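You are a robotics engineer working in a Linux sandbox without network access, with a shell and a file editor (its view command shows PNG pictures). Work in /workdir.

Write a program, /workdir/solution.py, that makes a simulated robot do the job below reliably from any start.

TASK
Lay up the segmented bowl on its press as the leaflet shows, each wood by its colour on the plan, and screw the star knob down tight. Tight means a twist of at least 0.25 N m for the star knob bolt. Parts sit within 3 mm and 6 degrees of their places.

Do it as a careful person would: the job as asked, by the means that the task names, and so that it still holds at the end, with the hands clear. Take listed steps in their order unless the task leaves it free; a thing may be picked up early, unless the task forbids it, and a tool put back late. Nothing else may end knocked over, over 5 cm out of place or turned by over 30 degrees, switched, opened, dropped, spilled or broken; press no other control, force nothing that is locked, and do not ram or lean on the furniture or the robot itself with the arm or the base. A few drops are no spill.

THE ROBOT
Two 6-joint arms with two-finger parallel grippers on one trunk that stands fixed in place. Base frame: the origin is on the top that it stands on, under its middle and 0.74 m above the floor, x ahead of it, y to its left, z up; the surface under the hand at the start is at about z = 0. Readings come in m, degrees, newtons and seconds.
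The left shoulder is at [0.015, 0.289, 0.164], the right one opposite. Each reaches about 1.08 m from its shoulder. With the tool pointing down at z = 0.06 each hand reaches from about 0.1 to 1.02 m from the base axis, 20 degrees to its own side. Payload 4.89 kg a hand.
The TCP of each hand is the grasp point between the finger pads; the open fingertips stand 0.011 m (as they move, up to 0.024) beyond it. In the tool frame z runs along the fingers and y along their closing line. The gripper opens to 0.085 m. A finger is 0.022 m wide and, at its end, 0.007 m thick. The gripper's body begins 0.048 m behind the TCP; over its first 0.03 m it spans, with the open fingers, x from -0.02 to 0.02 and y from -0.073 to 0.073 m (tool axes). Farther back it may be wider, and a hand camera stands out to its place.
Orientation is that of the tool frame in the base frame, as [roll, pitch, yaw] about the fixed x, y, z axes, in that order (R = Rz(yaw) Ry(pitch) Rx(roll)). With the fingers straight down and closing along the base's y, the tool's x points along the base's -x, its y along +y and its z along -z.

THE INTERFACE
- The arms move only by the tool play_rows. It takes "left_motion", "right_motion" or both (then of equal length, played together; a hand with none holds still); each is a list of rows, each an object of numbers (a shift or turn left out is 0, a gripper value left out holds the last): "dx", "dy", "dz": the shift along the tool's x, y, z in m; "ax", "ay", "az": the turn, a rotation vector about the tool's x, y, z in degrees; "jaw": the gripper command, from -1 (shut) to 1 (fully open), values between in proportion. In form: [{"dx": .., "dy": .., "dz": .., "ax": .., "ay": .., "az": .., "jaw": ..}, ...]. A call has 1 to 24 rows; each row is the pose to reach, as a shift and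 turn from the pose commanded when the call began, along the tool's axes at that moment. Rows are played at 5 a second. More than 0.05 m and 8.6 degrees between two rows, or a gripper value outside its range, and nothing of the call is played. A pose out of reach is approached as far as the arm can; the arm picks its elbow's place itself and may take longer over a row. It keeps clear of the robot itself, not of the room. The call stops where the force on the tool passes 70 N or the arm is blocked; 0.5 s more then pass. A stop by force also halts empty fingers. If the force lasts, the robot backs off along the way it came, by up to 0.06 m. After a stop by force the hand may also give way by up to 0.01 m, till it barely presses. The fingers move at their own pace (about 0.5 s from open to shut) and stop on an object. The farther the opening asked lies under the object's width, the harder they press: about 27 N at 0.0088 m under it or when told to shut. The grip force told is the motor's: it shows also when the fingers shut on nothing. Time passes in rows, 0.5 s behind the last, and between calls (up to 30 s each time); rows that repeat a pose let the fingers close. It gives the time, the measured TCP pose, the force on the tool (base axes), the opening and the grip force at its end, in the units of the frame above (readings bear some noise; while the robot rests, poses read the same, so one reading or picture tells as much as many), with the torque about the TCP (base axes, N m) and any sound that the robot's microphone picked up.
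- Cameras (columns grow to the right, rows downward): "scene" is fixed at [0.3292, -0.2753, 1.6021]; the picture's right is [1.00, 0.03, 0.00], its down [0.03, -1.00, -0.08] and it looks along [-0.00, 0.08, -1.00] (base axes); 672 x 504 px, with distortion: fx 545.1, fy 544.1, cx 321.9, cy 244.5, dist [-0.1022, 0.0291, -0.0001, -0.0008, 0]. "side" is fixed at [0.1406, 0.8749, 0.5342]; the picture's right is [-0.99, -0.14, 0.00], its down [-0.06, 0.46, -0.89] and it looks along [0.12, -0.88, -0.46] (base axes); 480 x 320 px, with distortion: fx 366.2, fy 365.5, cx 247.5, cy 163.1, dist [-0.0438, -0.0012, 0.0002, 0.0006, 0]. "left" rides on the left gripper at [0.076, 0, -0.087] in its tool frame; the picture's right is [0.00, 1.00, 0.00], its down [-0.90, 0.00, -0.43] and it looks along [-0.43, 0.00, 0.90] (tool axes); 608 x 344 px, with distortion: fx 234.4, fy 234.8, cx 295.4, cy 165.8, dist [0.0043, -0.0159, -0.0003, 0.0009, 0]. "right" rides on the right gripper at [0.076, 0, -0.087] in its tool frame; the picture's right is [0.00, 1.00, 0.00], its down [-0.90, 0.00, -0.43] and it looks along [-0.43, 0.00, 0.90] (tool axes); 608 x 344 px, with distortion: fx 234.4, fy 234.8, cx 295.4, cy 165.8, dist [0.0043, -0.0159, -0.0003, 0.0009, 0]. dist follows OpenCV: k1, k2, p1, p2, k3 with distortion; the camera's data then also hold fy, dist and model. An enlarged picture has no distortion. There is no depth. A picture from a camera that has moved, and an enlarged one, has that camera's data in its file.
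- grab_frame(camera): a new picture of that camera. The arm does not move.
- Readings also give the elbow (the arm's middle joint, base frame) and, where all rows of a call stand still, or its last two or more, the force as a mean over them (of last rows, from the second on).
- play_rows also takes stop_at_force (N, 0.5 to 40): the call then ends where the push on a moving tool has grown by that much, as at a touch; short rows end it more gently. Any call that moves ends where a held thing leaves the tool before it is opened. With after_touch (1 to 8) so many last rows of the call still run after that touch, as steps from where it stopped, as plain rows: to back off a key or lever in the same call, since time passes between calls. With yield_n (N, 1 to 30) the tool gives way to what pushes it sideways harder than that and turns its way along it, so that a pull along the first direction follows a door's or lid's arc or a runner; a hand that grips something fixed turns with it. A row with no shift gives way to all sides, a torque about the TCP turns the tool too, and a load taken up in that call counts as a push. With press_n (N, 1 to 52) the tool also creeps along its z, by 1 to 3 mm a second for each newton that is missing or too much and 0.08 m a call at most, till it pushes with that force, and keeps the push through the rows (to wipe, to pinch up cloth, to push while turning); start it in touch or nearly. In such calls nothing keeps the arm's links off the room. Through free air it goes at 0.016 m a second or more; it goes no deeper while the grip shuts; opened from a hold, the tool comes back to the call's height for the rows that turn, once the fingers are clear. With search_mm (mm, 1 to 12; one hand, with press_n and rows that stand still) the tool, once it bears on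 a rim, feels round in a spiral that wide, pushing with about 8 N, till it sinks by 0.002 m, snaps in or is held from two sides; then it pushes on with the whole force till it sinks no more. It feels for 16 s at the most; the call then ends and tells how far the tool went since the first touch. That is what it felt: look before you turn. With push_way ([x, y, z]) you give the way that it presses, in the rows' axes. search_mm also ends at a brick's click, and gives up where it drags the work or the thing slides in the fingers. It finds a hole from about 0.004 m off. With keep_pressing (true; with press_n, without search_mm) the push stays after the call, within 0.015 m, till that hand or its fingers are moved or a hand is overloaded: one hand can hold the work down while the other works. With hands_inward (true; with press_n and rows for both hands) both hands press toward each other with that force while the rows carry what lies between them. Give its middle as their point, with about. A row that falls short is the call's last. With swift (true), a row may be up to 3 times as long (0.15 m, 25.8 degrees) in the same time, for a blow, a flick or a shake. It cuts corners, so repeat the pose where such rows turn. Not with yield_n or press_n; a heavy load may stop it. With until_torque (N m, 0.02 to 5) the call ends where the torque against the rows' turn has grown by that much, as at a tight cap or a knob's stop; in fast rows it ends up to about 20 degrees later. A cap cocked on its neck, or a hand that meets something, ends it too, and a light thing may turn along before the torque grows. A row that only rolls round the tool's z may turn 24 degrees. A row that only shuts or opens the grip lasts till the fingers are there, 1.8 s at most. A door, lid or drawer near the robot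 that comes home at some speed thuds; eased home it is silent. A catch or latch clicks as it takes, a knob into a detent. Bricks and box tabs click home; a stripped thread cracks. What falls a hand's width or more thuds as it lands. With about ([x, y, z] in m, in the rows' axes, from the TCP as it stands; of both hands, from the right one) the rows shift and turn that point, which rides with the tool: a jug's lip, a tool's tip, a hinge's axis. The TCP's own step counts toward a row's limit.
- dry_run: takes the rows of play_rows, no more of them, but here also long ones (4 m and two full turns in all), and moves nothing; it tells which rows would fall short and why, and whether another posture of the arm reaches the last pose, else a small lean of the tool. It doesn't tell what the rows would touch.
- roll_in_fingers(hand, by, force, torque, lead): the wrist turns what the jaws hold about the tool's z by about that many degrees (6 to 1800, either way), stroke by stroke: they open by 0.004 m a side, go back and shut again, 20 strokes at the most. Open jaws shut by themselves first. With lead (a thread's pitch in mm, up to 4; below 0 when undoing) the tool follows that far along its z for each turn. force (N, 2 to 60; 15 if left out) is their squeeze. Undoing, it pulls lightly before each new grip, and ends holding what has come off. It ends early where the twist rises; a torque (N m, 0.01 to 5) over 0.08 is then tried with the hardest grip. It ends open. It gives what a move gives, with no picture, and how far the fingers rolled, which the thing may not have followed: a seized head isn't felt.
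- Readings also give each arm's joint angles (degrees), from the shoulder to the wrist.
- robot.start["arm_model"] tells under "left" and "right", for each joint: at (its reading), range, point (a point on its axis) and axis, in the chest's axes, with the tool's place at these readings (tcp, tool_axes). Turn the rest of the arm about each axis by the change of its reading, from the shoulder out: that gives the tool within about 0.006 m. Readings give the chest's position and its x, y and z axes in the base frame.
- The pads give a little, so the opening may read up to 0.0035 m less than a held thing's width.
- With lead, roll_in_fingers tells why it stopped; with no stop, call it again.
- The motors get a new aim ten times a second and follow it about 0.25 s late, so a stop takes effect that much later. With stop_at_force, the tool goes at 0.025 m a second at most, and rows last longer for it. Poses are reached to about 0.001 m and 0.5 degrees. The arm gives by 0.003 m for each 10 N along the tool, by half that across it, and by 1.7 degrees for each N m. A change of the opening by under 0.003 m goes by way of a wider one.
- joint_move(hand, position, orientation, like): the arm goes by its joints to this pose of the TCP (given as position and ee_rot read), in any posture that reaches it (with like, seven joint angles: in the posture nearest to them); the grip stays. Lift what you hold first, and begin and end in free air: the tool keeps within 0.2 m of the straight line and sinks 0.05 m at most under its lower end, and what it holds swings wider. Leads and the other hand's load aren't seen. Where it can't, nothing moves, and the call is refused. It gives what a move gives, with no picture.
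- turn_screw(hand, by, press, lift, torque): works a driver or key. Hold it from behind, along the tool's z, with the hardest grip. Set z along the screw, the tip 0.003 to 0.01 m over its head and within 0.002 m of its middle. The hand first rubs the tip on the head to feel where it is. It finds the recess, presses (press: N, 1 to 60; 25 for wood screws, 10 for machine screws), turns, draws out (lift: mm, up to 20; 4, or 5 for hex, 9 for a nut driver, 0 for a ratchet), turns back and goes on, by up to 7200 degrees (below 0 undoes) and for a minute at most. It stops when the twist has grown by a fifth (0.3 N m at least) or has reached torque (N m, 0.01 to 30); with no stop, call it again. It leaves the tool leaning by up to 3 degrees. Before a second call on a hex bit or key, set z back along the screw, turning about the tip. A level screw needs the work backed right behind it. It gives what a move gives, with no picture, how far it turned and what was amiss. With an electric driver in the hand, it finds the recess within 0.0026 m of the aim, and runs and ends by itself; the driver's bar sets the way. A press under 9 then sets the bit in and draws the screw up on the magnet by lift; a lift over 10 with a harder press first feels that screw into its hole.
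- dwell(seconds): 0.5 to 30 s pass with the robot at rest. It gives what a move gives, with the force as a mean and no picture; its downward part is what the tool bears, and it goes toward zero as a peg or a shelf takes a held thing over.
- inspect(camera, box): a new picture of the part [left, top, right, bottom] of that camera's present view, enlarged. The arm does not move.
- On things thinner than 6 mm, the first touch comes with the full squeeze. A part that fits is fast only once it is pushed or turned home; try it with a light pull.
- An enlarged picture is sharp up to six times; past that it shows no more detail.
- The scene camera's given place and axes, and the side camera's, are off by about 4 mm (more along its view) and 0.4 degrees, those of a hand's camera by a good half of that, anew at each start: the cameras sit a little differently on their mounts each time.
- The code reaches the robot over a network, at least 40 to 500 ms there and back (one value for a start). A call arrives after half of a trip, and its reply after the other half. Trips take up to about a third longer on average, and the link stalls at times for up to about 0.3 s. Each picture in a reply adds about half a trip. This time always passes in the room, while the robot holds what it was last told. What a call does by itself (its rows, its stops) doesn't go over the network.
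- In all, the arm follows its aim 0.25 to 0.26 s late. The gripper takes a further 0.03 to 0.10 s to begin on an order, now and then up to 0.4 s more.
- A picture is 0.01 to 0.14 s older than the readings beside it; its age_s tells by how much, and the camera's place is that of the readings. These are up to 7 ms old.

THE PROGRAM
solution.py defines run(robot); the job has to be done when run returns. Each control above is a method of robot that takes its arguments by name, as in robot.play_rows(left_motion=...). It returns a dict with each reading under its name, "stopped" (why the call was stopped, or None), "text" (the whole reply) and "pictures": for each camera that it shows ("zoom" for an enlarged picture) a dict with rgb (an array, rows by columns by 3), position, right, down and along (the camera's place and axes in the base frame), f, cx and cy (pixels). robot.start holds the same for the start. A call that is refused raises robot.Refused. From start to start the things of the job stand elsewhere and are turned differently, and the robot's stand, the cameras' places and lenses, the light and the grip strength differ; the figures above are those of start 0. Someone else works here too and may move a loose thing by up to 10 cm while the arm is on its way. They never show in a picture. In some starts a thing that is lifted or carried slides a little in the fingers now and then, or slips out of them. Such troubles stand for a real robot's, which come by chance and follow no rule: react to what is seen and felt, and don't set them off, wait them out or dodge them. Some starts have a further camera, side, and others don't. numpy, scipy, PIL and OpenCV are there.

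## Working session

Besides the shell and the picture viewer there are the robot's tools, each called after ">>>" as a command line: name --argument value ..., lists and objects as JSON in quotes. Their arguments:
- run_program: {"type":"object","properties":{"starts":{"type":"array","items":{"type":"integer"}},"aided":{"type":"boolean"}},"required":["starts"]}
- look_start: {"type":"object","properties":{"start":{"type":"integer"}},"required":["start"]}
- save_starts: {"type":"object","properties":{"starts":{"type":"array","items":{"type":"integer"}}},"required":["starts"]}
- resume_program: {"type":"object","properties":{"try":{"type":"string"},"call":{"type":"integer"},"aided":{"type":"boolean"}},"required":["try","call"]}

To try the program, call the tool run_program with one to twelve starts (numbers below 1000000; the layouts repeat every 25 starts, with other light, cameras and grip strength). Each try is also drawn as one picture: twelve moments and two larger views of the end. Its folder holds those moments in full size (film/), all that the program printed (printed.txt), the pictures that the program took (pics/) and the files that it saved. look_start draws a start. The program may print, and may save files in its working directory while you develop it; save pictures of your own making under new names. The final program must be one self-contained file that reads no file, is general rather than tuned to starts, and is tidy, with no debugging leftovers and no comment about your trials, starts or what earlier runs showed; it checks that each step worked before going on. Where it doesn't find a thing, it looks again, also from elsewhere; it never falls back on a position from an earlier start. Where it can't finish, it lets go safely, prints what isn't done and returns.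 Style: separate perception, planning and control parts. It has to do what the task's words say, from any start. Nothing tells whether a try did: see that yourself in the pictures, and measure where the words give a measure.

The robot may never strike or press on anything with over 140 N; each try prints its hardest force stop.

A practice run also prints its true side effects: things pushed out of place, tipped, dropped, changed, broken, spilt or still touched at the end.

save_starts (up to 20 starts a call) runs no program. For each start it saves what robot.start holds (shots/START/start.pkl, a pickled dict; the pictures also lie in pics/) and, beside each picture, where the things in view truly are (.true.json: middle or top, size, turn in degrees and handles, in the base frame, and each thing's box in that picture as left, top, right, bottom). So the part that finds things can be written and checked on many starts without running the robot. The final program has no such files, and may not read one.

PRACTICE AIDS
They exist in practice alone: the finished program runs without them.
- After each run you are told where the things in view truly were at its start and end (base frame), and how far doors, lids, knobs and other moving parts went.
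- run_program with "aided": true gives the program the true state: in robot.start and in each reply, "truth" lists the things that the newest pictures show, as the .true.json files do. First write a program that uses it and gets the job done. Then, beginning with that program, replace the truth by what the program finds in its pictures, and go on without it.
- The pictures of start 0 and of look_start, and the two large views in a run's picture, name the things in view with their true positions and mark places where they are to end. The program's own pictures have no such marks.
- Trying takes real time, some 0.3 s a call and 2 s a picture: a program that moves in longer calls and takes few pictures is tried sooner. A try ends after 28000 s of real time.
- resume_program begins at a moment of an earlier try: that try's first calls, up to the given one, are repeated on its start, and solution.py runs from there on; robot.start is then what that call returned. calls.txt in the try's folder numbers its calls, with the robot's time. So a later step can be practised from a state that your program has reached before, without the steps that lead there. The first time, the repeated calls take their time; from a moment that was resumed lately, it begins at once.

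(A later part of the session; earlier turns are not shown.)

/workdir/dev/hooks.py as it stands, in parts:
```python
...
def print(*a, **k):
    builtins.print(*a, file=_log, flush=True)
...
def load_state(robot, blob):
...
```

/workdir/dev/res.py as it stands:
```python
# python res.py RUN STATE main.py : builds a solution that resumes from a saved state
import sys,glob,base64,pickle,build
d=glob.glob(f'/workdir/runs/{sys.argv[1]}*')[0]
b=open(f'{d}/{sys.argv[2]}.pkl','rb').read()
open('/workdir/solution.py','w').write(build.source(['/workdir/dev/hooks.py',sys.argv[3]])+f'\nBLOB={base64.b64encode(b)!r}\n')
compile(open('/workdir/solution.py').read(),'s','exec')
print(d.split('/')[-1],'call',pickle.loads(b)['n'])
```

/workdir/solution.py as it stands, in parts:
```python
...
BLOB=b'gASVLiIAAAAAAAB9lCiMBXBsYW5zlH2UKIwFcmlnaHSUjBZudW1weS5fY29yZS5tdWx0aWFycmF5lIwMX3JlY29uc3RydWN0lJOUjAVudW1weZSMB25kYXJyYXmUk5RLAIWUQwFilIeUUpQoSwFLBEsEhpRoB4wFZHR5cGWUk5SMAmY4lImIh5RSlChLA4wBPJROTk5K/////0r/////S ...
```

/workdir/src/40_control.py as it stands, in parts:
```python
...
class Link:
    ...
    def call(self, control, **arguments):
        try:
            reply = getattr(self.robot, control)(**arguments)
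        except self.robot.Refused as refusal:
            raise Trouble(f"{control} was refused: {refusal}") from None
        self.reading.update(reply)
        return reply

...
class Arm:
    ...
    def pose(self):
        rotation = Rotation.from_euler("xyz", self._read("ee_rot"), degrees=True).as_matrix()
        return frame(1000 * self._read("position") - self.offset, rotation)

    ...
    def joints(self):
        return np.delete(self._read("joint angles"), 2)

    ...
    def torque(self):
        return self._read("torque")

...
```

>>> resume_program --try "013_start1" --call 586

```text
start 1: the program ran to its end; ended at 1178 s after 92 calls; force stops 0; side effects: none; picture: runs/014_start1/film.png
truly, at the start (base frame, m): short cream segment middle [0.151, 0.143, 0.016], turned 15.0 degrees; short brown segment middle [0.298, 0.236, 0.016], turned -114.0 degrees; short cream segment middle [0.204, 0.392, 0.016], turned 110.0 degrees; short brown segment middle [0.366, 0.254, 0.016], turned -77.0 degrees; short cream segment middle [0.217, 0.217, 0.016], turned -117.0 degrees; short brown segment middle [0.367, 0.145, 0.016], turned -89.0 degrees; short cream segment middle [0.311, 0.141, 0.016], turned 64.0 degrees; short brown segment middle [0.277, 0.355, 0.016], turned 147.0 degrees; long red segment middle [0.426, 0.151, 0.016], turned -116.0 degrees; long cream segment middle [0.531, 0.257, 0.011], turned -92.0 degrees; long red segment middle [0.384, 0.343, 0.016], turned -115.0 degrees; long cream segment middle [0.373, 0.442, 0.011], turned 6.0 degrees; long red segment middle [0.559, 0.077, 0.016], turned -77.0 degrees; long cream segment middle [0.444, 0.245, 0.011], turned -88.0 degrees; long red segment middle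 [0.495, 0.149, 0.016], turned -92.0 degrees; long cream segment middle [0.488, 0.428, 0.011], turned -24.0 degrees
truly, at the end (base frame, m): short cream segment middle [0.38, -0.108, 0.048], turned 180.0 degrees; long cream segment middle [0.407, -0.115, 0.065], turned -158.0 degrees; long cream segment middle [0.315, -0.077, 0.065], turned 112.0 degrees; long red segment middle [0.353, -0.114, 0.069], turned 156.0 degrees; brown rim ring middle [0.38, -0.05, 0.082], turned 180.0 degrees; round press plate middle [0.38, -0.051, 0.099], turned -27.0 degrees; thick washer middle [0.38, -0.051, 0.12], turned -84.0 degrees; star knob bolt middle [0.38, -0.05, 0.087], turned 16.0 degrees; bolt holder middle [0.328, -0.255, 0.054], turned -90.0 degrees; leaflet middle [0.707, 0.14, 0.133], turned -88.0 degrees
```

```bash
cd /workdir/runs/014*; pwd; cat log.txt | cut -c1-260
```

```text
/workdir/runs/014_start1
   [1 t=1021.5] dwell [] {'seconds': 0.5} -> 
above [380.38 -49.51 195.2 ] roll 2.8 gap 0.0 31.1 [ 0.  -0.5 -0.3] [ 0.02 -0.01 -0.04] 1028.3
   [560 t=1030.0] play_rows [1] {'stop_at_force': 4} -> stopped in row 1 (right hand): FORCE
touch [380.08 -48.61 182.9 ] roll 3.1 gap 0.0 29.1 [0.1 0.1 0.8] [-0.03  0.02  0.01] 1030.0
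   [563 t=1035.1] play_rows [1] {'stop_at_force': 8} -> 
centred [379.68 -49.71 163.3 ] roll -150.0 gap 66.4 0.0 [ 0.9 -0.2 -0.4] [0.   0.01 0.03] 1041.2
shut [379.68 -49.61 163.4 ] roll -150.1 gap 52.6 37.4 [ 0.6 -1.1  1.2] [-0.01 -0.01  0.02] 1043.4
   [570 t=1047.2] play_rows [15] {'until_torque': 0.15} -> 
rolled [379.98 -49.91 162.1 ] roll 150.0 gap 52.6 37.1 [-3.4 -1.   0. ] [ 0.03 -0.07  0.  ] 1047.2
turned 300.1
centred [380.18 -49.91 162.5 ] roll -150.8 gap 64.8 0.1 [-0.6 -0.1  0.2] [ 0.    0.   -0.02] 1056.2
shut [380.28 -49.51 162.8 ] roll -150.9 gap 52.8 38.0 [-0.6  4.   0.2] [0.23 0.05 0.02] 1058.6
   [578 t=1062.4] play_rows [15] {'until_torque': 0.15} -> 
rolled [380.28 -49.41 161.8 ] roll 149.6 gap 52.8 37.8 [ 4.7  4.3 -1.1] [-0.04  0.01  0.02] 1062.4
turned 600.6
centred [379.78 -49.31 162.  ] roll -150.6 gap 64.6 0.0 [-0.3  0.7 -1.2] [0.03 0.   0.01] 1068.8
shut [379.78 -49.61 162.1 ] roll -150.6 gap 52.9 37.7 [ 1.1 -4.2 -0.2] [-0.03  0.02  0.04] 1071.1
   [583 t=1074.9] play_rows [15] {'until_torque': 0.15} -> 
rolled [380.18 -49.71 161.  ] roll 149.6 gap 52.9 37.5 [ 4.7 -2.8 -0.4] [-0.15  0.13  0.03] 1074.9
turned 900.8
centred [380.18 -49.31 160.9 ] roll -150.8 gap 64.7 0.0 [ 0.4  0.1 -0.3] [-0.01  0.    0.  ] 1084.7
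shut [380.18 -49.61 161.2 ] roll -150.8 gap 52.6 37.2 [0.  0.4 0.3] [0.01 0.03 0.02] 1087.0
   [591 t=1090.8] play_rows [15] {'until_torque': 0.15} -> 
rolled [380.18 -49.61 159.8 ] roll 149.1 gap 52.6 37.3 [-0.4 -0.5  0. ] [ 0.05 -0.04  0.06] 1090.8
turned 1200.6999999999998
centred [381.18 -49.21 159.5 ] roll -150.6 gap 64.8 0.0 [0.  0.1 0. ] [-0.03 -0.04 -0.03] 1099.8
shut [381.08 -49.21 159.6 ] roll -150.6 gap 52.9 37.3 [-0.9  0.2  0.6] [0.03 0.01 0.02] 1102.0
   [599 t=1105.8] play_rows [15] {'until_torque': 0.15} -> 
rolled [380.68 -48.71 158.3 ] roll 149.5 gap 52.9 37.3 [-0.8 -5.  -0.3] [-0.05  0.34  0.04] 1105.8
turned 1500.7999999999997
centred [379.68 -49.41 158.7 ] roll -150.7 gap 64.9 0.1 [ 0.2 -0.1 -0.4] [-0.02  0.02 -0.02] 1115.2
shut [379.78 -49.71 158.7 ] roll -150.7 gap 52.6 37.4 [-1.7 -3.8  3.2] [0.9  0.19 0.01] 1118.0
step [379.68 -49.51 158.5 ] roll -130.7 gap 52.6 37.6 [ 5.4  3.6 -0.6] [ 0.07 -0.14  0.03] 1119.4
step [379.68 -49.51 158.2 ] roll -110.6 gap 52.6 37.4 [6.2 7.4 0.4] [-0.78  0.53  0.02] 1120.8
step [379.78 -49.41 158.  ] roll -90.8 gap 52.6 38.0 [1.2 0.  0.1] [ 0.6  -0.79  0.03] 1122.2
step [379.88 -49.31 157.9 ] roll -71.0 gap 52.6 37.9 [ 9.1  4.2 -0.4] [-0.32  1.01  0.04] 1123.5
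step [380.08 -49.31 157.8 ] roll -50.8 gap 52.6 37.7 [ 8.9  2.6 -0.2] [ 0.14 -0.39 -0.05] 1124.9
step [380.28 -49.31 157.7 ] roll -31.1 gap 52.6 37.2 [5.5 5.5 0.4] [-0.16 -0.69 -0.03] 1126.3
step [380.38 -49.11 157.4 ] roll -10.9 gap 52.6 37.9 [4.1 1.2 0.6] [-0.53 -0.65 -0.04] 1127.7
step [380.38 -49.31 157.2 ] roll 9.1 gap 52.6 37.4 [2.8 6.6 0.7] [-0.87 -0.54 -0.01] 1129.1
step [380.38 -49.41 157.  ] roll 29.1 gap 52.6 38.0 [ 4.5  8.  -0.6] [-1.03 -0.21  0.01] 1130.5
step [380.38 -49.51 157.  ] roll 49.2 gap 52.6 37.4 [ 0.6 -0.7  0.6] [-0.47  0.25 -0.04] 1132.0
step [380.28 -49.51 156.9 ] roll 69.3 gap 52.6 37.5 [ 1.6 -0.7  1.5] [-0.25  0.36  0.  ] 1133.4
step [380.28 -49.81 156.7 ] roll 89.1 gap 52.6 37.8 [ 8.3  4.1 -3.7] [ 0.23 -0.38  0.01] 1134.8
step [380.18 -49.91 156.6 ] roll 109.2 gap 52.6 37.6 [ 9.   3.3 -2.9] [ 0.17 -0.27  0.  ] 1136.2
step [380.08 -49.81 156.5 ] roll 129.2 gap 52.6 36.8 [ 4.  -1.8 -0.3] [-0.07 -1.    0.02] 1137.6
step [379.98 -49.91 156.5 ] roll 149.3 gap 52.6 37.8 [ 8.9  1.9 -0.8] [-0.07  0.01 -0.07] 1139.0
turned 1800.7999999999997
centred [380.48 -48.51 156.7 ] roll -151.2 gap 64.8 0.1 [ 0.2 -0.3  0.3] [ 0.03 -0.01 -0.02] 1148.2
shut [380.28 -49.61 157.1 ] roll -151.2 gap 52.7 37.0 [-0.4 -5.1  3.6] [-0.75 -0.03 -0.04] 1150.2
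step [380.28 -49.71 157.  ] roll -130.9 gap 52.7 37.0 [ 2.2 -4.8  0.1] [-1.13  0.26  0.02] 1151.8
step [380.28 -49.81 156.8 ] roll -110.9 gap 52.7 37.2 [ 7.5 -4.9  0.2] [-0.25 -0.12  0.05] 1153.2
step [380.18 -49.61 156.2 ] roll -91.2 gap 52.7 37.4 [8.6 0.2 0.4] [-0.44  0.17  0.02] 1154.6
step [380.18 -49.61 156.  ] roll -71.3 gap 52.7 37.2 [ 7.9 -0.4  0.2] [-0.41  0.9   0.06] 1156.0
step [380.08 -49.41 155.8 ] roll -52.1 gap 52.7 37.5 [ 4.  -3.3  0.3] [ 0.07 -0.21  0.5 ] 1157.4
turned 1899.8999999999996
shut [380.28 -49.61 155.7 ] roll -51.6 gap 53.0 37.7 [ 3.2  0.2 -0.2] [ 0.12  1.13 -0.16] 1162.6
   [636 t=1164.7] play_rows [14] {'until_torque': 0.3} -> stopped in row 4 (right hand): the torque grew by the amount asked; the commanded pose is now the measured one
until [380.28 -49.51 155.6 ] roll -43.6 gap 53.0 37.7 [-0.2  1.1 -0.6] [-0.14 -1.16 -0.26] 1164.7
shut [380.28 -49.61 155.4 ] roll -44.2 gap 52.8 37.6 [2.3 2.  0.2] [-0.18 -0.58 -0.31] 1168.7
   [639 t=1169.8] play_rows [14] {'until_torque': 0.5} -> stopped in row 2 (right hand): the torque grew by the amount asked; the commanded pose is now the measured one
until [380.28 -49.61 155.3 ] roll -43.2 gap 52.8 37.3 [-2.  -0.8  3.4] [-0.07  0.71 -0.12] 1169.8
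   [643 t=1177.0] play_rows [1] {'stop_at_force': 4} -> stopped in row 1 (right hand): FORCE
touch [380.88 -49.41 175.3 ] roll -44.0 gap 0.0 29.3 [-0.8  0.6  1.2] [-0.02  0.01 -0.01] 1177.0
```

```bash
cd /workdir/dev; grep -n " 1156.0 s" ../runs/014_start1/calls.txt; cat > t3.py <<'EOF'
def run(robot):
    job = load_state(robot, BLOB)
    arm = job.arms['right']
    def roll(by, step, **o):
        n = math.ceil(abs(by) / step)
        return job.link.call('play_rows', right_motion=[{'az': by * k / n} for k in range(1, n + 1)], **o)
    for i in range(32):
        r = roll(2, 2); T = [arm.torque[2]]; snd = [k + str(v) for k, v in r.items() if 'sound' in k or 'hear' in k]
        for k in range(3):
            job.link.call('play_rows', right_motion=[{'az': 0}]); T.append(arm.torque[2])
        print(round(arm.joints[5], 1), np.array(T), round(arm.opening, 1), arm.pose[2, 3].round(1), arm.force, snd, [l for l in r['text'].split('\n') if not l.startswith(('left', 'right', 'time', 'chest'))])
        if r['stopped']: break
EOF
python res.py 012 washer t3.py
```

```text
666:666 1156.0 s play_rows
012_start1 call 552
```

>>> resume_program --try "014_start1" --call 666

```text
start 1: the program ran to its end; ended at 1287 s after 129 calls; force stops 0; side effects: sb bolt is still touched; picture: runs/015_start1/film.png
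truly, at the start (base frame, m): short cream segment middle [0.151, 0.143, 0.016], turned 15.0 degrees; short brown segment middle [0.298, 0.236, 0.016], turned -114.0 degrees; short cream segment middle [0.204, 0.392, 0.016], turned 110.0 degrees; short brown segment middle [0.366, 0.254, 0.016], turned -77.0 degrees; short cream segment middle [0.217, 0.217, 0.016], turned -117.0 degrees; short brown segment middle [0.367, 0.145, 0.016], turned -89.0 degrees; short cream segment middle [0.311, 0.141, 0.016], turned 64.0 degrees; short brown segment middle [0.277, 0.355, 0.016], turned 147.0 degrees; long red segment middle [0.426, 0.151, 0.016], turned -116.0 degrees; long cream segment middle [0.531, 0.257, 0.011], turned -92.0 degrees; long red segment middle [0.384, 0.343, 0.016], turned -115.0 degrees; long cream segment middle [0.373, 0.442, 0.011], turned 6.0 degrees; long red segment middle [0.559, 0.077, 0.016], turned -77.0 degrees; long cream segment middle [0.444, 0.245, 0.011], turned -88.0 degrees; long red segment middle [0.495, 0.149, 0.016], turned -92.0 degrees; long cream segment middle [0.488, 0.428, 0.011], turned -24.0 degrees
truly, at the end (base frame, m): short cream segment middle [0.38, -0.108, 0.047], turned 180.0 degrees; long cream segment middle [0.407, -0.115, 0.065], turned -158.0 degrees; long cream segment middle [0.315, -0.077, 0.065], turned 113.0 degrees; long red segment middle [0.352, -0.115, 0.069], turned 157.0 degrees; brown rim ring middle [0.38, -0.05, 0.082], turned -180.0 degrees; round press plate middle [0.38, -0.051, 0.099], turned -26.0 degrees; thick washer middle [0.38, -0.051, 0.12], turned -84.0 degrees; star knob bolt middle [0.38, -0.05, 0.087], turned -6.0 degrees; bolt holder middle [0.328, -0.255, 0.054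], turned -90.0 degrees; leaflet middle [0.707, 0.14, 0.133], turned -88.0 degrees
```

```bash
cd /workdir/runs/015*; pwd; cat log.txt | cut -c1-200
```

```text
/workdir/runs/015_start1
   [1 t=1157.3] dwell [] {'seconds': 0.5} -> 
-69.1 [ 0.2  -0.15 -0.13 -0.15] 53.0 155.8 [ 8.3 -3.1  0.3] [] []
-67.1 [ 0.44 -0.09 -0.07 -0.07] 53.0 155.5 [ 3.8 -3.4  1.1] [] []
-65.2 [ 0.44 -0.09  0.25 -0.02] 52.1 155.4 [9.4 1.5 0.5] [] []
-63.2 [0.3  0.   0.29 0.08] 52.1 155.2 [10.1  2.9  0. ] [] []
-61.3 [0.16 0.06 0.33 0.26] 52.1 155.3 [4.8 2.5 0.8] [] []
-59.4 [ 0.34  0.11  0.37 -0.02] 52.1 155.2 [ 8.8  3.1 -0.7] [] []
-57.1 [0.2  0.23 0.23 0.3 ] 53.0 155.1 [ 2.3 -2.7  0.5] [] []
-55.1 [0.54 0.23 0.34 0.33] 53.0 154.9 [ 2.2 -2.2  0.9] [] []
-53.2 [ 0.6  -0.13  0.4   0.37] 53.0 154.9 [ 4.2 -1.8  1.1] [] []
-51.4 [ 0.38  0.37 -0.18  0.2 ] 53.0 154.8 [ 3.7  1.7 -1. ] [] []
-49.3 [ 0.66 -0.06  0.49  0.51] 53.0 154.8 [ 2.2 -0.2  1.5] [] []
-47.6 [0.41 0.52 0.23 0.46] 53.0 154.8 [2.6 1.3 0.3] [] []
-45.5 [0.6  0.51 0.41 0.5 ] 53.0 154.8 [3.9 2.5 0.3] [] []
-43.6 [0.36 0.69 0.64 0.42] 53.0 154.8 [4.7 1.4 0.3] [] []
-41.4 [0.65 0.73 0.7  0.46] 53.0 154.7 [3.7 2.1 0.2] [] []
-39.5 [ 0.41 -0.05  0.23  0.01] 53.0 154.8 [13.   1.1  0. ] [] []
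-37.4 [ 0.89  0.06  0.23 -0.07] 53.0 154.7 [ 8.1  2.9 -0.5] [] []
-35.7 [ 0.15  0.27 -0.05  0.26] 53.0 154.9 [ 6.5 -0.2  0. ] [] []
-33.5 [ 0.82  0.87 -0.29  0.64] 53.0 155.1 [5.1 1.5 0.8] [] []
-31.7 [ 0.82 -0.04 -0.31 -0.21] 53.0 155.2 [ 7.7  0.1 -0.4] [] []
-29.5 [ 0.44 -0.15  0.34  0.09] 53.0 155.2 [10.   1.   0.2] [] []
-27.7 [ 0.79  0.43 -0.22 -0.36] 53.0 155.2 [ 9.5  2.  -0.5] [] []
-25.6 [ 0.94  0.55 -0.17  0.45] 53.0 155.2 [8.3 3.5 0.3] [] []
-23.5 [0.55 0.04 0.77 0.07] 53.0 155.3 [9.7 0.3 0.3] [] []
-21.4 [1.1  0.69 0.07 0.67] 53.0 155.4 [ 6.9 -0.4  0.2] [] []
-19.6 [ 1.09 -0.04  0.97  0.01] 53.0 155.5 [10.2  1.4  0.6] [] []
-17.6 [ 0.77  1.07 -0.17 -0.17] 53.0 155.6 [11.2  1.   0.4] [] []
-15.7 [1.15 0.63 0.9  0.84] 53.0 155.7 [ 0.9 -0.2 -0.7] [] []
-13.6 [ 0.85  0.33  0.84 -0.23] 53.0 155.7 [ 3.9 -1.3  0.3] [] []
-11.4 [ 0.89  0.46  0.09 -0.02] 53.0 155.8 [ 4.4 -2.2 -0.2] [] []
-9.3 [ 0.68  0.87  0.69 -0.36] 53.0 155.8 [ 3.9 -3.  -0.5] [] []
-7.3 [0.77 0.82 0.64 0.13] 52.6 156.0 [3.7 0.  0.2] [] []
```

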